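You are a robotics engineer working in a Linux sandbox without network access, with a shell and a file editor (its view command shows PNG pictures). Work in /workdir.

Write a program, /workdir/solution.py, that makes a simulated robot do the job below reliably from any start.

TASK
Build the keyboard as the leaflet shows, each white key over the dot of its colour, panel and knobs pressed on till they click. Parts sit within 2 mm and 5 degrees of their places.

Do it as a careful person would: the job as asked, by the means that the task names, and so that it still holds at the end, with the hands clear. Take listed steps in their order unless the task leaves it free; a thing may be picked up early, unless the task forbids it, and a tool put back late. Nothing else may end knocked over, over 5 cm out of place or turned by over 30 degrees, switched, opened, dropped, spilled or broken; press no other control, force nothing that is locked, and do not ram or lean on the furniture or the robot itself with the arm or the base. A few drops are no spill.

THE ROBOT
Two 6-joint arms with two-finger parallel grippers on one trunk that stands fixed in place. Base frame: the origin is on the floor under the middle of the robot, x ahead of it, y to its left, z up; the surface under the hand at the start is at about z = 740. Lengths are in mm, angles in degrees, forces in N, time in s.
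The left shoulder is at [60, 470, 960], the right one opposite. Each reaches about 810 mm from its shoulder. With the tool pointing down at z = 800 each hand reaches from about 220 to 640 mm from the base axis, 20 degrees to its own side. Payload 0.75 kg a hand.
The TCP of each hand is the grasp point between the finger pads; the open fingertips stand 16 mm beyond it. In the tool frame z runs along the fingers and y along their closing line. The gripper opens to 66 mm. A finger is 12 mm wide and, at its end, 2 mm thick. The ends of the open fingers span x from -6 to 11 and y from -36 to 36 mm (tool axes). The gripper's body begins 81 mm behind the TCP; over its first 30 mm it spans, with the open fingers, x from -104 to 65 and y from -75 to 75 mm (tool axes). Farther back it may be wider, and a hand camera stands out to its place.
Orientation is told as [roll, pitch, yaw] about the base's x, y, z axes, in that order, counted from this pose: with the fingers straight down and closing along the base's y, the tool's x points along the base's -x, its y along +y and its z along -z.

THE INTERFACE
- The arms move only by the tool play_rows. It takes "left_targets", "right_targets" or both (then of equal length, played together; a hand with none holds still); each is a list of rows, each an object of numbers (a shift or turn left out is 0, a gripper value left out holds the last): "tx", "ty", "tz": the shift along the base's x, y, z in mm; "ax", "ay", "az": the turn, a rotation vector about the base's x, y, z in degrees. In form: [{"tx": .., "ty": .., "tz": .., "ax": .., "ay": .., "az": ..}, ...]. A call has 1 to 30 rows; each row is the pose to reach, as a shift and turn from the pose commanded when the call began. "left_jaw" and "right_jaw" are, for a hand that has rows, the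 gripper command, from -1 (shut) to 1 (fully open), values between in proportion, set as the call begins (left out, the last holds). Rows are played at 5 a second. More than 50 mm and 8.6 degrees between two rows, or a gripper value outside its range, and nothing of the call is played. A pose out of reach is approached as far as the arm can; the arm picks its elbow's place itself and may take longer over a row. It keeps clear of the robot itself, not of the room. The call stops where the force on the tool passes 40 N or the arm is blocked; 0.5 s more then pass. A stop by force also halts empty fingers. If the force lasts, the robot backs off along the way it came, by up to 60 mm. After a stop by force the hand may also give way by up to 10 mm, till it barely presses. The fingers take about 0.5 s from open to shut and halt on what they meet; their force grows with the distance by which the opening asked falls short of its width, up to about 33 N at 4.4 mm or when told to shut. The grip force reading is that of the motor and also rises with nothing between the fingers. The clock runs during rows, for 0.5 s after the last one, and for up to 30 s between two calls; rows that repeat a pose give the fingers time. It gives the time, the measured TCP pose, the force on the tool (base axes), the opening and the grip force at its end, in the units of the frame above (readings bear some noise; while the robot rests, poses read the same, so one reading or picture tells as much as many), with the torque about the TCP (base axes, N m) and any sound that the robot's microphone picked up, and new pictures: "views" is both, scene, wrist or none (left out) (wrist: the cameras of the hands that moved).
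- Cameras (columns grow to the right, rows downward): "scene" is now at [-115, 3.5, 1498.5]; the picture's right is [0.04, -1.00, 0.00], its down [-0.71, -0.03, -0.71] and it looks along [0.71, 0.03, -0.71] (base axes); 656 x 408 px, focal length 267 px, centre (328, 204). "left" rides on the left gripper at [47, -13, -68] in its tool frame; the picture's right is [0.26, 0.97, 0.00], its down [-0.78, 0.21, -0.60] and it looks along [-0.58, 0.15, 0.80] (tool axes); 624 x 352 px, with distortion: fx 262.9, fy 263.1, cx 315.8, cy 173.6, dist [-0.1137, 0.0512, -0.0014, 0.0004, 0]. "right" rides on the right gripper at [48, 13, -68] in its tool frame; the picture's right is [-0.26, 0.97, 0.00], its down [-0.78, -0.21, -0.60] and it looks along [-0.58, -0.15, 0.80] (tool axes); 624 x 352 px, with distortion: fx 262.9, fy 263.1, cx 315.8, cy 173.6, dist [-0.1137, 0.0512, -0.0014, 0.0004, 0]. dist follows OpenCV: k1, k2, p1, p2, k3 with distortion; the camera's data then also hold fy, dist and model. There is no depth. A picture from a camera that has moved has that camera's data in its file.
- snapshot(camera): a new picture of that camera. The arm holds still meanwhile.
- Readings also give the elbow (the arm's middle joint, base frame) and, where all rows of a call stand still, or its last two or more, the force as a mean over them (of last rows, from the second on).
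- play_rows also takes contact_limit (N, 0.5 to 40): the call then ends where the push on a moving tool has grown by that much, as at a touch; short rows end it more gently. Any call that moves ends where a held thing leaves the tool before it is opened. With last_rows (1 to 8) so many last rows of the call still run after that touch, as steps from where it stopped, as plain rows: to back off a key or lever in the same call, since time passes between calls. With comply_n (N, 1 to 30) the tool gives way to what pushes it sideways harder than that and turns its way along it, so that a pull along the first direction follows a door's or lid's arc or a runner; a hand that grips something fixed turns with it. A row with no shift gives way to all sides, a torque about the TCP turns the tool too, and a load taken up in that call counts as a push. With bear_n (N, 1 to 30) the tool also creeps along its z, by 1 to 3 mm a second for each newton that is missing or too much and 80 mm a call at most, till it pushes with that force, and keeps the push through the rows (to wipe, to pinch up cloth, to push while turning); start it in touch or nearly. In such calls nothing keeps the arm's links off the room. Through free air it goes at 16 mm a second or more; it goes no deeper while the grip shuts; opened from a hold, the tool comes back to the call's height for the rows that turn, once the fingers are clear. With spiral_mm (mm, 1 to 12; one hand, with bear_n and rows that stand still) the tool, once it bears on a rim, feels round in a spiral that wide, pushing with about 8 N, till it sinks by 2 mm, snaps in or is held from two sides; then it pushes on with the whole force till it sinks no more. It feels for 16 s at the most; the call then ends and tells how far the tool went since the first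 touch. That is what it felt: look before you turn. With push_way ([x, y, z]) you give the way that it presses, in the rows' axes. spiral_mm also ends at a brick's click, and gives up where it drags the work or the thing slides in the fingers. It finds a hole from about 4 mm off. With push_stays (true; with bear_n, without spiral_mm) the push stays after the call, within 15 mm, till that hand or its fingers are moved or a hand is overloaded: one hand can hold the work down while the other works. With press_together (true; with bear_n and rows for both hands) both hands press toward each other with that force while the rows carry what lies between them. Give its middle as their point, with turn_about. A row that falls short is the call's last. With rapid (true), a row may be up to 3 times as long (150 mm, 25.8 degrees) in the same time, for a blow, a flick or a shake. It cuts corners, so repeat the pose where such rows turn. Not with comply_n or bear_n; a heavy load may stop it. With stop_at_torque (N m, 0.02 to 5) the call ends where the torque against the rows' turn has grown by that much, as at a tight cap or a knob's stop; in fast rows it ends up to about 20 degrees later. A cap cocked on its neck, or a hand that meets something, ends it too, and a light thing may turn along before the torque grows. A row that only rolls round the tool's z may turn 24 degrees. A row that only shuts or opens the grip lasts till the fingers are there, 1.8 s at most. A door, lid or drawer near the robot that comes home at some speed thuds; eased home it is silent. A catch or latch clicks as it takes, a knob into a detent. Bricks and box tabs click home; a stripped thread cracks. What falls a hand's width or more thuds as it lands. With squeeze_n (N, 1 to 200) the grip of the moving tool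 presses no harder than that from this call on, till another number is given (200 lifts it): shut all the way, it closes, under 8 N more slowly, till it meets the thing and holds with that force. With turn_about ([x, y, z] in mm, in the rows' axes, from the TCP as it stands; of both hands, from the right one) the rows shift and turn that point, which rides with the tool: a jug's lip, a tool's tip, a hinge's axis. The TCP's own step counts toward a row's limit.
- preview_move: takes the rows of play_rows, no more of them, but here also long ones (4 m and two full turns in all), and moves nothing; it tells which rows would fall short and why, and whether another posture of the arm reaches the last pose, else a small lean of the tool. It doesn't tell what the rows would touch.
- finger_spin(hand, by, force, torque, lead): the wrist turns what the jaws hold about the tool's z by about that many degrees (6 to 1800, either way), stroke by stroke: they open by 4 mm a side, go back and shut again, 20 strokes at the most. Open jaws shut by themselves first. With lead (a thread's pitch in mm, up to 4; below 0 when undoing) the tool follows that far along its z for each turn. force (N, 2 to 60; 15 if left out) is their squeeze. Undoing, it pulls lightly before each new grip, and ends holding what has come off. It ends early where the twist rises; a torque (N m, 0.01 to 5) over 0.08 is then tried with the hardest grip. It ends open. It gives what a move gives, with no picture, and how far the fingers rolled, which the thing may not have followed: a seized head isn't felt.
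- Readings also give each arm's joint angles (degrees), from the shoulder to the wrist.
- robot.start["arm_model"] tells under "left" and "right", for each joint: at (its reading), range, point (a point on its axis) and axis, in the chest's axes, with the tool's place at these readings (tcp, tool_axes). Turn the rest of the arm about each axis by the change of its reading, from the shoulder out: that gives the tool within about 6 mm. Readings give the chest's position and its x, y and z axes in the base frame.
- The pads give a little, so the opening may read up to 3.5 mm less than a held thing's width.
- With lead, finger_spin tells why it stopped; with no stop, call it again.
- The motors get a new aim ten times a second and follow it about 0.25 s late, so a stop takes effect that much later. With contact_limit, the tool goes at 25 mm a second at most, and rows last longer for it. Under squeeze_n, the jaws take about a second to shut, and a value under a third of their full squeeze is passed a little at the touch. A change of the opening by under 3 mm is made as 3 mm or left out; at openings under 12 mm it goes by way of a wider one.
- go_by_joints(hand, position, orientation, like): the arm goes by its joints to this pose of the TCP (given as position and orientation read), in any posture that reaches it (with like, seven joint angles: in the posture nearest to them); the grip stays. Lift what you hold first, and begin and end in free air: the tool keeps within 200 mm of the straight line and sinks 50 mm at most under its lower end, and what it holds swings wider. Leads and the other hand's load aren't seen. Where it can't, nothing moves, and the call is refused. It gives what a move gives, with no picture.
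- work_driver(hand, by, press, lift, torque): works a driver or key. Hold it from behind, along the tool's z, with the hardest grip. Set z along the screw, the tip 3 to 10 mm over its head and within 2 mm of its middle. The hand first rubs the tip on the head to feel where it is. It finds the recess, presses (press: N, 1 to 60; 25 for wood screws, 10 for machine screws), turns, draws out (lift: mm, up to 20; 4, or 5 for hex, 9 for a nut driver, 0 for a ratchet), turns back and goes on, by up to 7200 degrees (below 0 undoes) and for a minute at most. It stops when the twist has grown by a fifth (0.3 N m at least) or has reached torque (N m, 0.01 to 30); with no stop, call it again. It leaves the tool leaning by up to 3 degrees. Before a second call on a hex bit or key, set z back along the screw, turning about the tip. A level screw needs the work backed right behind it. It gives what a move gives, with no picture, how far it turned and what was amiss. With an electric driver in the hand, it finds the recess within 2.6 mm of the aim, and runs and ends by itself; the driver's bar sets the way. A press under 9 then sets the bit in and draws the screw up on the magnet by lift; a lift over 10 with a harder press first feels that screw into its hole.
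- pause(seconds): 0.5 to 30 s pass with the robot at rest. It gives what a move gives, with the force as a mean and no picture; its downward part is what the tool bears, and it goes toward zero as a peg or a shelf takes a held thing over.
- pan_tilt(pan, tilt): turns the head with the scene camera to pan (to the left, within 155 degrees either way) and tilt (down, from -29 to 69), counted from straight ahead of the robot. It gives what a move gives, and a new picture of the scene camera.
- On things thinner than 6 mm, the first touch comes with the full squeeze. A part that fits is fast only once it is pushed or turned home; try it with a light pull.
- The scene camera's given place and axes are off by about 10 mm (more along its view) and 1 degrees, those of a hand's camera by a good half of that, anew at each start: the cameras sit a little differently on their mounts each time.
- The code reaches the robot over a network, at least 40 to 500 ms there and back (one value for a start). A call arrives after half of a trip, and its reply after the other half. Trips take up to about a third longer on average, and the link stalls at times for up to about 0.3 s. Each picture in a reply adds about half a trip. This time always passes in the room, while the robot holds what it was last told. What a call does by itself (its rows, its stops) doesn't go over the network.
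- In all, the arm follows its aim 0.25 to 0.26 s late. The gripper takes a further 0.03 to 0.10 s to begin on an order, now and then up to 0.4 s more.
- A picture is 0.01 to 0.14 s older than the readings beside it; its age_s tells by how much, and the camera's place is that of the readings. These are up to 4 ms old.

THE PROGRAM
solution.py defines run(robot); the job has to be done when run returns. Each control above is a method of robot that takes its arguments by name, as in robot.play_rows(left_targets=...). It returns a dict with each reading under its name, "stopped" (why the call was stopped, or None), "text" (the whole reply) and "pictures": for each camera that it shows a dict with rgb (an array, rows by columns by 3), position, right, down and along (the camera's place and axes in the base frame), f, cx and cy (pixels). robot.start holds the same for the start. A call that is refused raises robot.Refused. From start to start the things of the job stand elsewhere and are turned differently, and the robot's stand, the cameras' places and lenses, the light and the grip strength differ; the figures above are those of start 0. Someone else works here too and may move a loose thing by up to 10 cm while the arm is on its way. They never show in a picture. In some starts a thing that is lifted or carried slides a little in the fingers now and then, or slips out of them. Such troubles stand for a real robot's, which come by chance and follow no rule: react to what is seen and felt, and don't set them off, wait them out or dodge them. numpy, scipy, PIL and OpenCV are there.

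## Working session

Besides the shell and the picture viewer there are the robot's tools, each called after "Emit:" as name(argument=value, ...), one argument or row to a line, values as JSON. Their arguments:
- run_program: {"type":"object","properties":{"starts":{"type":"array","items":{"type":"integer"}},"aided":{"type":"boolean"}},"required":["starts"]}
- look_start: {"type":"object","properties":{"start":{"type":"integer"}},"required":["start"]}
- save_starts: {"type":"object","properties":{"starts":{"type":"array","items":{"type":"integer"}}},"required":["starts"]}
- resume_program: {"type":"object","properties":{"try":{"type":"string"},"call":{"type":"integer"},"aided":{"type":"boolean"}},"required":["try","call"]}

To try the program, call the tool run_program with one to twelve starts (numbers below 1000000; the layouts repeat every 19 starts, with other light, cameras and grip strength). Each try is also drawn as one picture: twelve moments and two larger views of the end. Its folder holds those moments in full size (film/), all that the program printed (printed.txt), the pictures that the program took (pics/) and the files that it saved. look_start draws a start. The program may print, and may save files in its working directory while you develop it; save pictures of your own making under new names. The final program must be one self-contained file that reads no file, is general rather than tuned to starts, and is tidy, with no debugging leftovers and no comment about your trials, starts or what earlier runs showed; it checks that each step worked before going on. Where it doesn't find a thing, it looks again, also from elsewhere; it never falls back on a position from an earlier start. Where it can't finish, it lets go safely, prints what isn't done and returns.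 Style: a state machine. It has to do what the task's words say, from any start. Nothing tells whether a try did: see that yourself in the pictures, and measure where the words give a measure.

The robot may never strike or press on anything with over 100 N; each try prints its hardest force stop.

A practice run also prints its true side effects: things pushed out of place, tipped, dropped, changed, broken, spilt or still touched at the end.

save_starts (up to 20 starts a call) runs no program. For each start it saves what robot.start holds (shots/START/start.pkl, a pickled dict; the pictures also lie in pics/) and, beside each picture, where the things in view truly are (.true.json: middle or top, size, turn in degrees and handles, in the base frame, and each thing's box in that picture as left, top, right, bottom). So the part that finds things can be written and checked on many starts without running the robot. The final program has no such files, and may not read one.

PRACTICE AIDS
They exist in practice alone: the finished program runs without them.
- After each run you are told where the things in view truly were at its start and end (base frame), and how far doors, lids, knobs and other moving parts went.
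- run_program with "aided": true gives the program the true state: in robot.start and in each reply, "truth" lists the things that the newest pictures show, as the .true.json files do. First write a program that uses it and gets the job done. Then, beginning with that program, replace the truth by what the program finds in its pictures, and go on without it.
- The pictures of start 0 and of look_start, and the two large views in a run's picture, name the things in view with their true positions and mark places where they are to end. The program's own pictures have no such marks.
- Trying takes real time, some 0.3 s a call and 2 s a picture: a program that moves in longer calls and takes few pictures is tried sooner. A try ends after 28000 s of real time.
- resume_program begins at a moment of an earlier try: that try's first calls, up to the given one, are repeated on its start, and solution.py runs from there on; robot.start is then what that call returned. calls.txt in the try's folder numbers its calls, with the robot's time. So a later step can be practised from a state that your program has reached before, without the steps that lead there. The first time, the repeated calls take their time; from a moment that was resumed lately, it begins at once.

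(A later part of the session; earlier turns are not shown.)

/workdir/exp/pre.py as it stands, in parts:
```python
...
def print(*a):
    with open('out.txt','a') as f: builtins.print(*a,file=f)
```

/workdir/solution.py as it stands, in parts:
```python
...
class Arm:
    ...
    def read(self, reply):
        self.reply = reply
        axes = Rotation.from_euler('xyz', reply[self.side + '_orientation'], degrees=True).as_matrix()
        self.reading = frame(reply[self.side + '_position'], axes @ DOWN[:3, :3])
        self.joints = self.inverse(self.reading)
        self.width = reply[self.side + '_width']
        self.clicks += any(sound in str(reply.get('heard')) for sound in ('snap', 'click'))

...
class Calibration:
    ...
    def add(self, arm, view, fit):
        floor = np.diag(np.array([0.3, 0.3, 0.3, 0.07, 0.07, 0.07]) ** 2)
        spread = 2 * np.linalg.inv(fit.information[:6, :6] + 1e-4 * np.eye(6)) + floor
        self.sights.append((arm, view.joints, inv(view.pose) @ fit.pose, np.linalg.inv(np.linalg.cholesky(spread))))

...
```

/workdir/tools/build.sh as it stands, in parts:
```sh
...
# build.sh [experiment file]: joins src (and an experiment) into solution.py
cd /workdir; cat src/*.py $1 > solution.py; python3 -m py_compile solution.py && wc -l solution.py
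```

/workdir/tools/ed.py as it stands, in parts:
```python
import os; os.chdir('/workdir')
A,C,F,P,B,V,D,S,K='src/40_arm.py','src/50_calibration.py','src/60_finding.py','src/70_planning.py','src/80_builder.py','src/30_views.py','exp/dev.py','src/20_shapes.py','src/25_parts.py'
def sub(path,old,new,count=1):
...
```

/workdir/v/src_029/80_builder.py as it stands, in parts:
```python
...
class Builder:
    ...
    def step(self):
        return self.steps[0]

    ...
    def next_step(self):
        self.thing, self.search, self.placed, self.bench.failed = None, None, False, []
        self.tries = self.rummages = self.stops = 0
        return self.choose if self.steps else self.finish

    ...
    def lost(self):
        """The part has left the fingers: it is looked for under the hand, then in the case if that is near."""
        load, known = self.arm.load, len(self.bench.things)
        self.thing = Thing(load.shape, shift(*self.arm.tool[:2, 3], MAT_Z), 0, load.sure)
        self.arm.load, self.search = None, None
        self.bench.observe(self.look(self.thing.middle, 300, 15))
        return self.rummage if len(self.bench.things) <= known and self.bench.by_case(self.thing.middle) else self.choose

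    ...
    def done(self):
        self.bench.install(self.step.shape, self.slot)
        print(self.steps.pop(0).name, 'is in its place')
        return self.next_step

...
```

```bash
cd /workdir; for d in runs/0{26,27,28,29,30,34,35}_*; do [ -f $d/out.txt ] && echo "$d placed $(grep -c 'is in its place' $d/out.txt) snaps $(grep -c -E 'heard.*(snap|click)' $d/out.txt)"; done | awk '{k=$3" placed, "$5" snaps"; c[k]++; l[k]=l[k]" "$1} END{for(k in c){print c[k], k, (c[k]<12?l[k]:"")}}'; cat exp/dev.py | head -80; sed -n '/^class Step/,/^class Relief/p' solution.py
```

```text
1 6 placed, 4 snaps  runs/028_start122
1 8 placed, 0 snaps  runs/026_start169
1 4 placed, 3 snaps  runs/028_start120
40 19 placed, 4 snaps 
4 2 placed, 0 snaps  runs/027_start17 runs/027_start36 runs/027_start55 runs/027_start74
1 18 placed, 4 snaps  runs/028_start125
1 0 placed, 0 snaps  runs/030_start184
2 5 placed, 3 snaps  runs/028_start126 runs/028_start132

# ======== development wrapper
import io, time, traceback, types, base64, zlib
NAMES=['red','orange','yellow','green','teal','blue','purple','pink']
KNOWN={'strip':STRIP,'black':BLACK_KEY,'wheel':WHEEL,'panel':PANEL,'knob':KNOB,**dict(zip(NAMES,WHITE_KEYS))}
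def nm(shape): return next((k for k,v in KNOWN.items() if v is shape),'?')
REG={**KNOWN,**{'stand'+nm(k):v for k,v in STANDS.items()},**{'step%d'%i:s for i,s in enumerate(STEPS)}}
RID={id(v):k for k,v in REG.items()}
CLS={c.__name__:c for c in list(globals().values()) if isinstance(c,type) and c.__module__==Builder.__module__}
class Pk(pickle.Pickler):
    def persistent_id(self,o):
        if id(o) in RID: return ('reg',RID[id(o)])
        if isinstance(o,Spy): return ('robot',)
        if isinstance(o,types.GeneratorType): return ('none',)
        if isinstance(o,type) and CLS.get(o.__name__) is o: return ('cls',o.__name__)
        if isinstance(o,dict) and 'pictures' in o and 'text' in o: return ('reply',)
        if isinstance(o,Shape) and getattr(o,'_src',None): return ('moved',o._src[0],o._src[1].tolist())
        if isinstance(o,View): return ('none',)
class Up(pickle.Unpickler):
    def persistent_load(self,p):
        if p[0]=='reg': return REG[p[1]]
        if p[0]=='robot': return self.robot
        if p[0]=='cls': return CLS[p[1]]
        if p[0]=='reply': return self.robot.start
        if p[0]=='moved': return REG[p[1]].moved(np.array(p[2]))
def dumps(o):
    f=io.BytesIO(); Pk(f).dump(o); return f.getvalue()
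def loads(b,robot):
    u=Up(io.BytesIO(b)); u.robot=robot; return u.load()
_moved=Shape.moved
def moved(self,pose):
    o=_moved(self,pose); o._src=(RID[id(self)],pose.copy()) if id(self) in RID else None; return o
Shape.moved=moved
def slim(rep):
    s=dict(rep); s['pictures']={c:{k:v for k,v in p.items() if k!='rgb'} for c,p in rep.get('pictures',{}).items()}; return s
class Spy:
    def __init__(self,robot):
        self._r=robot; self.start=robot.start; self.Refused=robot.Refused; self.calls=[('start',{},slim(robot.start))]; self.t=robot.start['t']
    @property
    def n(self): return len(self.calls)-1
    def __getattr__(self,name):
        f=getattr(self._r,name)
        def g(**kw):
            try: rep=f(**kw)
            except self.Refused as e:
                self.calls.append((name,kw,str(e))); raise
            self.calls.append((name,kw,slim(rep))); self.t=rep.get('t',self.t)
            odd=[l for l in rep['text'].split('\n') if any(w in l.lower() for w in ('sound','click','thud','heard','stopped','short','slid','left the'))]
            if odd: print('   !!',self.n,' | '.join(odd)[:300])
            return rep
        return g
SPY=[None]; VIEWS=[]; STATES=[]
def hook(cls,name,after,before=None):
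    f=getattr(cls,name)
    def g(self,*a,**k):
        pre=before(self,*a,**k) if before else None
        r=f(self,*a,**k); after(self,r,pre,*a,**k); return r
    g.__name__=name; setattr(cls,name,g)
def fm(x,p=1): return np.array2string(np.asarray(x,float),precision=p,floatmode='fixed',separator=' ').replace('\n','')
FITS=[]
_best_fit=best_fit
def best_fit(*a,**k):
    f=_best_fit(*a,**k); FITS.append(f); del FITS[:-12]; return f
Fit.__init__.__globals__['best_fit']=best_fit
def held_fit(s,tool):
    return min(FITS[-5:],key=lambda f: np.abs(f.pose-tool@s.held@s.site).sum())
def _v(self,r,pre):
    r.n=SPY[0].n; r.side=self.side; VIEWS.append((r.n,self.side,r.pose,self.tool,self.width))
hook(Arm,'view',_v)
hook(Load,'measure',lambda s,r,pre,view,tool,*a,**k: print('    held',view.n,'share %.2f'%held_fit(s,tool).share,'change',fm(untwist(inv(pre@s.site)@s.held@s.site))),lambda s,*a,**k: s.held.copy())
hook(Bench,'fit_case',lambda s,r,pre,view,guess,*a,**k: print('    case',view.n,'%.2f'%next((f for f in FITS if f.pose is r),FITS[-1]).share,None if r is None else fm(untwist(inv(guess)@r),2)))
hook(Bench,'measure',lambda s,r,pre,thing,side,above: print('    measure',side.n,above.n,r,fm([f.share for f in FITS[-2:]],2),nm(thing.shape),fm(untwist(inv(pre)@thing.pose)),'at',fm(untwist(inv(s.case)@thing.pose))),lambda s,thing,*a: thing.pose.copy())
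def listing(b): return ' '.join('%s%s(%.0f,%.0f q%.2f)'%(nm(t.shape),'' if t.sure else '?',*apply(inv(b.case),t.middle)[:2],t.quality) for t in b.things)
hook(Bench,'observe',lambda s,r,pre,view,*a,**k: print('    observe',view.n,view.side,'gone:',[nm(t.shape) for t in pre if not any(o.shape is t.shape and norm(o.middle-t.middle)<8 for o in s.things)],'new:',[(nm(t.shape)+'?'*(not t.sure),round(float(t.quality),2)) for t in s.things if not any(o.shape is t.shape and norm(o.middle-t.middle)<8 for o in pre)]),lambda s,*a,**k:list(s.things))
hook(Bench,'seated',lambda s,r,pre,views,*a,**k: print('    seated',views[-1].n,r,'%.2f n%.0f x%.2f'%(FITS[-2].share,FITS[-2].count,FITS[-1].merit/(FITS[-2].merit+1e-6))))
hook(Calibration,'add',lambda s,r,pre,arm,view,fit: print('    cal',view.n,arm.side,'%.2f'%fit.share))
hook(Arm,'press',lambda s,r,pre,tool,force,**k: print('    press',SPY[0].n,force,'F',s.reply[s.side+'_contact_force'],'moved',fm(apply(s.tool,TIP)-apply(tool,TIP),2),'dq',fm(s.joints-s.solve(tool),2),'cmd',fm(s.inverse(s.aim)-s.joints-s.sag(s.joints)-s.trim,2)))
hook(Arm,'grip',lambda s,r,pre,width,*a,**k: print('    grip',SPY[0].n,'%.1f'%width,'->',s.width,s.reply[s.side+'_finger_force']))
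hook(Arm,'sink',lambda s,r,pre,tool,drop=0.0,down=DOWNWARD,*a,**k: print('    sink',SPY[0].n,'drop %.1f lag %.1f'%(drop,r),'miss',fm(apply(s.tool,TIP)-apply(tool,TIP)-np.multiply(down,drop),2),fm(untwist(inv(tool)@s.tool)[3:]),'q',fm(s.joints,0),'F',s.reply[s.side+'_contact_force']))
hook(Rummage,'find',lambda s,r,pre,*a: print('    rummage',[v.n for v in s.views],'share %.2f'%r.share,fm(untwist(inv(s.bench.case)@r.pose),0)))
class Step:
    """One part of the leaflet and its place. Heights count from there.

    From `entry` down the part must be in line with its place; at `meet` its holes meet their pins.
    Seen farther aside than `leeway`, it can't be on them. A part that has to click is pressed with the `forces` in turn.
    """

    def __init__(self, name, shape, place, entry, meet, yaws=(0,), forces=(), leeway=2.5):
        self.name, self.shape, self.entry, self.meet, self.forces, self.leeway = name, shape, entry, meet, forces, leeway
        self.slots = np.array([shift(*place) @ turn('z', yaw) for yaw in yaws])


STEPS = [Step('contact strip', STRIP, (73, 0, 0), 24, 8, leeway=1.8),
         *[Step(f'{colour} key', key, (20, y, RAIL_Z), 20, PIN_Z - RAIL_Z) for colour, key, y in
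           zip(('red', 'orange', 'yellow', 'green', 'teal', 'blue', 'purple', 'pink'), WHITE_KEYS, FRONT_PINS)],
         *[Step(f'black key {k + 1}', BLACK_KEY, (44, y, RAIL_Z), 20, PIN_Z - RAIL_Z) for k, y in enumerate(BLACK_PINS)],
         Step('wheel', WHEEL, (33.7, 122.3, 22.5), 29.5, 9, (0, 180)),
         Step('panel', PANEL, (128, 0, DECK_Z), 24, 20.2, forces=(10, 16, 22, 27, 32)),
         *[Step(f'knob {k + 1}', KNOB, (128, y, 35.5), 13.5, 11.8, range(0, 360, 15), (6, 11, 16, 22, 28)) for k, y in enumerate(SHAFTS)]]

PRESS_POINTS = {PANEL: [(2, 30), (2, -30)]}


def seating(shape, pose):
    """How far a part with this pose in its slot's frame is off sideways, and how high its highest end stands."""
    reach = np.array([[-0.4], [0.4]]) * (shape.high - shape.low) * longest(shape) * (shape not in SPIN_AXIS)
    moves = apply(pose, shape.middle + reach) - shape.middle - reach
    return norm(moves[:, :2]).max(), moves[:, 2].max()


# Stretches that can be pinched: their axes, the places along x, their extent in y and z.
STRETCHES = {BLACK_KEY: [(SAME, (4, 16, 28, 38), -5.6, 5.6, 0, 26.8), (SAME, (58,), -5.9, 5.9, 0, 15.8)],
             STRIP: [(turn('z', 90), (-70, -45, -22, 0, 22, 45, 70), -6.9, 6.9, 0, 5.9)],
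             PANEL: [(turn('z', 90), (-75, -50, -25, 0, 24, 50, 75), -17.3, 36.7, 0, 7.7)],
             KNOB: [(turn('z', yaw), (0,), -9.6, 9.6, 0, 15.6) for yaw in range(0, 180, 15)]
             + [(turn('y', -90) @ turn('x', -90), (7.8,), -9.6, 9.6, -9.6, 9.6)],
             WHEEL: [(SAME, (0,), -6.7, 6.7, -19.8, 19.8)],
             **{key: [(SAME, (-22, -8, 4), -11, 11, 0, 15.7),
                      (SAME, (28, 39, 52, 66, 80), *key.solids[1].corners[[0, 2], 1], 0, 15.7)] for key in WHITE_KEYS}}
# Grips that show the part and its pins to the camera: places, camera sides, least, best and greatest lean.
FITTING = {BLACK_KEY: ((28,), (180,), 12, 30, 42), STRIP: ((-22, 0, 22), (0, 180), -15, 5, 30),
           PANEL: ((-75, -25, 0, 24), (0, 180), -15, 22, 42), KNOB: ((0,), (0, 180), 0, 25, 42),
           WHEEL: ((0,), (0, 180), -30, 22, 42), **{key: ((52,), (180,), 22, 32, 42) for key in WHITE_KEYS}}
LEANS = (-40, -30, -15, 0, 12, 22, 28, 33, 38, 42)
SKEWED = 40.0
# A fallen knob is set down tipped toward upright by the first of these that works, and drops the rest of the way.
RIGHTING = (72, 64, 56)
GRIP = np.dtype([('pose', float, (4, 4)), ('site', float, (4, 4)), ('width', float), ('opening', float),
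                 ('cost', float), ('fitting', float)])
# The greatest turns about the upright and about the part's length, for parts that lie too far off for a square grip.
SKEWS = {STRIP: (25, 28), PANEL: (18, 5), KNOB: (0, 25), WHEEL: (25, 15), **{key: (56, 38) for key in (BLACK_KEY, *WHITE_KEYS)}}
STANDS = {STRIP: Shape([box(-32, 32, y - 5, y + 5, -9, -2) for y in (-60, 60)], step=99),
          PANEL: Shape([box(-44, 24, y - 5, y + 5, -9, -2) for y in (-60, 60)], step=99),
          WHEEL: Shape([box(-16, 16, -15, 15, -22, 5)], step=99)}
PINS = Shape([box(x - 1.7, x + 1.7, y - 1.7, y + 1.7, 0, PIN_Z) for x, ys in
              ((20, FRONT_PINS), (44, BLACK_PINS), (102, REAR_PINS + BLACK_PINS)) for y in ys], step=99)
HAND = hand_points(0)
HAND_SPREADING = hand_points(1) - HAND
HAND_MARGIN = np.clip((8 - HAND[:, 2]) * 0.09, 0, 8)


def hands(tools, widths, which=slice(None)):
    """The points of the hand at many poses and openings."""
    points = HAND[which] + np.reshape(widths, (-1, 1, 1)) * HAND_SPREADING[which]
    return points @ tools[:, :3, :3].transpose(0, 2, 1) + tools[:, None, :3, 3]


def apart(poses, pose):
    return norm((poses - pose)[:, :3].reshape(-1, 12) * np.tile((50, 50, 50, 1), 3))


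def hands_clear(pose, width, grip):
    """Whether a second hand can come to a grip and shut, and the first, which holds at this pose and width, can leave."""
    up = grip['site'][:3, 2]
    pairs = [(pose, width, shift(*back * up) @ grip['pose'], grip['opening']) for back in (0, 12, 30)]
    pairs += [(pose @ shift(z=-back), opening, grip['pose'], grip['width']) for back, opening in ((0, width), (0, width + 12), (20, width + 12))]
    for first, first_width, second, second_width in pairs:
        ones, others = apply(inv(second) @ first, hand_points(first_width)), apply(inv(first) @ second, hand_points(second_width))
        if min(finger_gap(ones, second_width).min(), finger_gap(others, first_width).min()) < 6:
            return False
        if (cKDTree(ones).query(hand_points(second_width))[0] < 4 + 2.5 * HAND_MARGIN).any():
            return False
    return True


def stretch_grips(shape, index, roll, traits=None):
    """Ways to pinch a stretch that lies rolled by some angle: the square ones, or skewed ones with given traits.

    Traits are the place, the camera's side, the lean, the turns about the upright and the stretch, and the depth's loss.
    A grip's site has its y across the pinch and its z toward the hand.
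    """
    axes, places, *extent = STRETCHES[shape][index]
    fit_places, fit_sides, least, best, greatest = FITTING[shape]
    corners = apply(turn('x', -roll), box(0, 1, *extent).corners)
    (_, y0, z0), (_, y1, z1) = corners.min(0), corners.max(0)
    full, skewed = 15.5 if shape is KNOB and z1 - z0 > 19 else min(9.5, z1 - z0 - 0.6), traits is not None
    if not skewed:
        traits = np.array(list(itertools.product(places, (0, 180), LEANS, [0], [0], [0])), float)
    x, side, lean, yaw, tilt, loss = traits.T
    fitting = np.isin(x, fit_places) & np.isin(side, fit_sides) & (least <= lean) & (lean <= greatest) & (roll == 0) & (not skewed)
    depth = np.where(fitting & (shape in WHITE_KEYS), 5.8 if shape is WHITE_KEYS[-1] else 6.5, np.minimum(full - loss, z1 - z0 - 0.6))
    grips = np.zeros(len(x), GRIP)
    site, pose = np.tile(SAME, (2, len(x), 1, 1))
    site[:, 0, 3], site[:, 1, 3], site[:, 2, 3] = x, (y0 + y1) / 2, z1 - depth / 2
    pose[:, :3, :3] = Rotation.from_euler('XZY', np.c_[tilt, yaw + side // 180 * 180, lean + 180], degrees=True).as_matrix()
    pose[:, 2, 3] = 4.85 * np.abs(pose[:, 2, 0]) - depth / 2
    grips['site'] = axes @ turn('x', roll) @ site
    grips['pose'] = grips['site'] @ pose @ shift(*np.negative(TIP))
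    grips['width'] = y1 - y0
    slant = 14 * np.abs(pose[:, 0, 1]) + 6 * np.abs(pose[:, 2, 1])
    grips['opening'] = np.minimum((y1 - y0 + slant) / np.abs(pose[:, 1, 1]) + 13, OPEN)
    off_balance = np.abs(x - apply(inv(axes), shape.middle)[0] + 8 * (shape in WHITE_KEYS) + 4 * (shape is BLACK_KEY)) / 45
    missed = (full - depth + (y1 - y0) / 2 * np.abs(np.tan(np.radians(tilt)))).clip(0)
    risk = missed / 2 + np.abs(yaw) / 9 + (z1 - z0) / (y1 - y0) * (missed / 2 + np.abs(tilt) / 12)
    grips['cost'] = off_balance + np.abs(lean - 12) / 70 + (SKEWED + risk) * skewed
    grips['fitting'] = np.where(fitting, off_balance + np.abs(lean - best) / 30, np.inf)
    return grips


def straddling(shape, grips):
    """Those grips whose open fingers are clear of the part."""
    return grips[[shape.depth(hands(grip['pose'][None], grip['opening'] - 2, HAND[:, 2] > -8)).max() < -0.5 for grip in grips]]


@functools.cache
def square_grips(shape, index, roll):
    return straddling(shape, stretch_grips(shape, index, roll))


def upward(shape, pose):
    """The stretches and their rolls that face up in this pose."""
    ways = {(index, roll): (pose @ stretch[0] @ turn('x', roll))[2, 2]
            for index, stretch in enumerate(STRETCHES[shape]) for roll in range(0, 360, 180 if shape is KNOB else 90)}
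    return [way for way in ways if ways[way] > max(ways.values()) - 0.05]


def grips_from_above(shape, pose):
    return np.concatenate([square_grips(shape, *way) for way in upward(shape, pose)])


class Relief:
```

```bash
cd /workdir; cp -r src v/src_036; python3 - <<'E'
import glob,re
p='src/80_builder.py'; s=open(p).read()
def sub(a,b):
    global s
    assert s.count(a)==1,(a,s.count(a)); s=s.replace(a,b)
sub("""        print(self.steps.pop(0).name, 'is in its place')
""","""        step = self.steps.pop(0)
        print(step.name, 'is in its place' if not step.forces else 'has clicked home' if self.clicked else 'is on, but gave no click')
""")
sub("""        self.tries = self.rummages = self.stops = 0
        return""","""        self.tries = self.rummages = self.presses = self.stops = 0
        self.clicks = sum(arm.clicks for arm in self.arms)
        return""")
sub("""        load, known = self.arm.load, len(self.bench.things)
""","""        print(self.step.name, 'has slipped out of the fingers')
        load, known = self.arm.load, len(self.bench.things)
""")
open(p,'w').write(s)
files=sorted(glob.glob('src/*.py'))
for k,f in enumerate(files):
    t=open(f).read().strip('\n')+'\n'
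    open(f,'w').write(('\n\n' if k else '')+t)
E
tools/build.sh; diff v/solution_036.py solution.py; python3 -m pyflakes solution.py 2>&1 | head; sed -n '/^class Search/,/^class Step/p' solution.py | grep -n -E '#|"""' | cut -c1-190; sed -n '/^class Relief/,/^class Builder/p' solution.py | grep -n -E '#|"""' | cut -c1-190
```

```text
2276 solution.py
208a209,210
> 
> 
693a696
> 
1175a1179,1180
> 
> 
1634a1640
> 
1802c1808,1809
<         self.tries = self.rummages = self.stops = 0
---
>         self.tries = self.rummages = self.presses = self.stops = 0
>         self.clicks = sum(arm.clicks for arm in self.arms)
2075a2083
>         print(self.step.name, 'has slipped out of the fingers')
2215c2223,2224
<         print(self.steps.pop(0).name, 'is in its place')
---
>         step = self.steps.pop(0)
>         print(step.name, 'is in its place' if not step.forces else 'has clicked home' if self.clicked else 'is on, but gave no click')
python3.13: No module named pyflakes
2:    """Finds parts in one view: light and dark patches are matched with outlines, then fitted edge by edge."""
33:        """Each patch that nothing known explains, the largest first: its place, its area and whether it runs off the table."""
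52:        """The part of the outline that is in sight, and the part of that which has the shape's tone."""
63:        """The thing that a guess leads to. One view tells height and tilt only for pale parts, or from close by."""
82:        """The part of an outline's surroundings that is as black as the shape itself."""
88:        """Finds where a model's outline fits near a place, then tries the shapes there, first level, then tipped."""
134:        """The things of these shapes. Patches left unexplained become hints."""
155:    """What is known of the table: the case, the parts fitted to it, the loose parts and unexplained patches."""
163:        """How far points lie within the part of the table that is searched."""
167:        """The height of the mat or the table under points."""
182:        """Brings the list of loose things up to date with a view. A pale part outranks a black one that may be its shadow."""
207:        """Where the patches lie that belong to no known thing, the largest first."""
212:        """The places that call for a closer look."""
217:        """Fixes a thing's pose from two views. Tells whether it was found in both."""
242:        """A pose that is within a tilt of lying flat on the mat, the table or a stand, made exactly so; and whether it was."""
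260:        """The case's pose in a close view, from its own edges and those of the parts on it; or None."""
270:        """Whether the views show a part in its slot. A black one shows so faintly that it gets the benefit of the doubt."""
293:# ---------------------------------------------------------------- grips and plans
2:    """The heights of all that stands on the table, save one thing, in the case's frame."""
20:        """How far points lie above what is under them."""
26:        """The strain of each pose; infinite where it is out of reach or the hand touches something as it opens or shuts."""
43:    """Finds how a thing gets to its place: at once, by way of a spot on the mat, or through the other hand."""
53:        """For each grip: the cost of fitting the part with it, the slot, and the lowest height at which it can let go.
56:        """
69:        """The same for the part as the arm holds it."""
73:        """What it costs that grips resemble some which have failed."""
78:        """Each arm with the grips in which it can fit the part, and their costs."""
90:        """Those grips in which the arm can take the thing where it lies, the cheapest first."""
104:        """For each grip, the part of the thing that would run into something as the fingers turn it into line."""
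113:        """Grips for a thing that is out of reach for square ones, drawn at random and bred."""
138:        """Poses with these axes in which the part lies on the mat, well clear of everything."""
152:        """Spots from which the upright part can go straight to its place, and the costs of that."""
166:        """The cost and the spot for laying the part down from this grip."""
175:        """The cost, the part's pose and the other hand's grip for passing the part on from this grip."""
196:        """All free spots, those in the open and near the middle first."""
205:        """Free spots for the part with the side up by which it is held, or tipped from that about the pinch."""
209:        """The cost, the arm and the grip with which to take the thing up. An arm that is at a pose already is favoured."""
234:# ---------------------------------------------------------------- parts that have fallen into the case
240:    """For each of some directions, a map of the edges that the known shapes don't account for."""
256:    """Finds a part that lies anyhow in or on the case: a swarm of resting poses is bred to match stray edges."""
266:        """States are x, y, yaw and roll, then the rise and pitch beyond lying at rest on what is underneath."""
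294:        """The best fit among the poses bred and the ones guessed."""
319:# ---------------------------------------------------------------- the state machine
327:# Aims of successive tries, along and across the fingers: they fall a little short, as a touch makes the hand slide ahead.
329:# How far a part may sit from where it was pinched: along, across and in depth, then turned about these.
331:# The case may be pulled this far toward the robot, and no nearer to it than this.
337:    """A part in the fingers. `held` is its pose in the tool's frame."""
350:        """Finds how the part sits in the fingers: as it was taken, or slid a little since."""
```

```bash
cd /workdir; python3 - <<'E'
import ast,re,collections
s=open('solution.py').read(); t=ast.parse(s)
words=collections.Counter(re.findall(r'[A-Za-z_]\w*',s))
names=set()
for n in ast.walk(t):
    if isinstance(n,(ast.FunctionDef,ast.ClassDef)): names.add(n.name)
    if isinstance(n,ast.Name) and isinstance(n.ctx,ast.Store): names.add(n.id)
    if isinstance(n,ast.Attribute) and isinstance(n.ctx,ast.Store): names.add(n.attr)
    if isinstance(n,ast.alias): names.add(n.asname or n.name)
print([n for n in names if words[n]<2])
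print(max(len(l) for l in s.split('\n')), '\n\n\n\n' in s)
E
```

```text
[]
163 False
```

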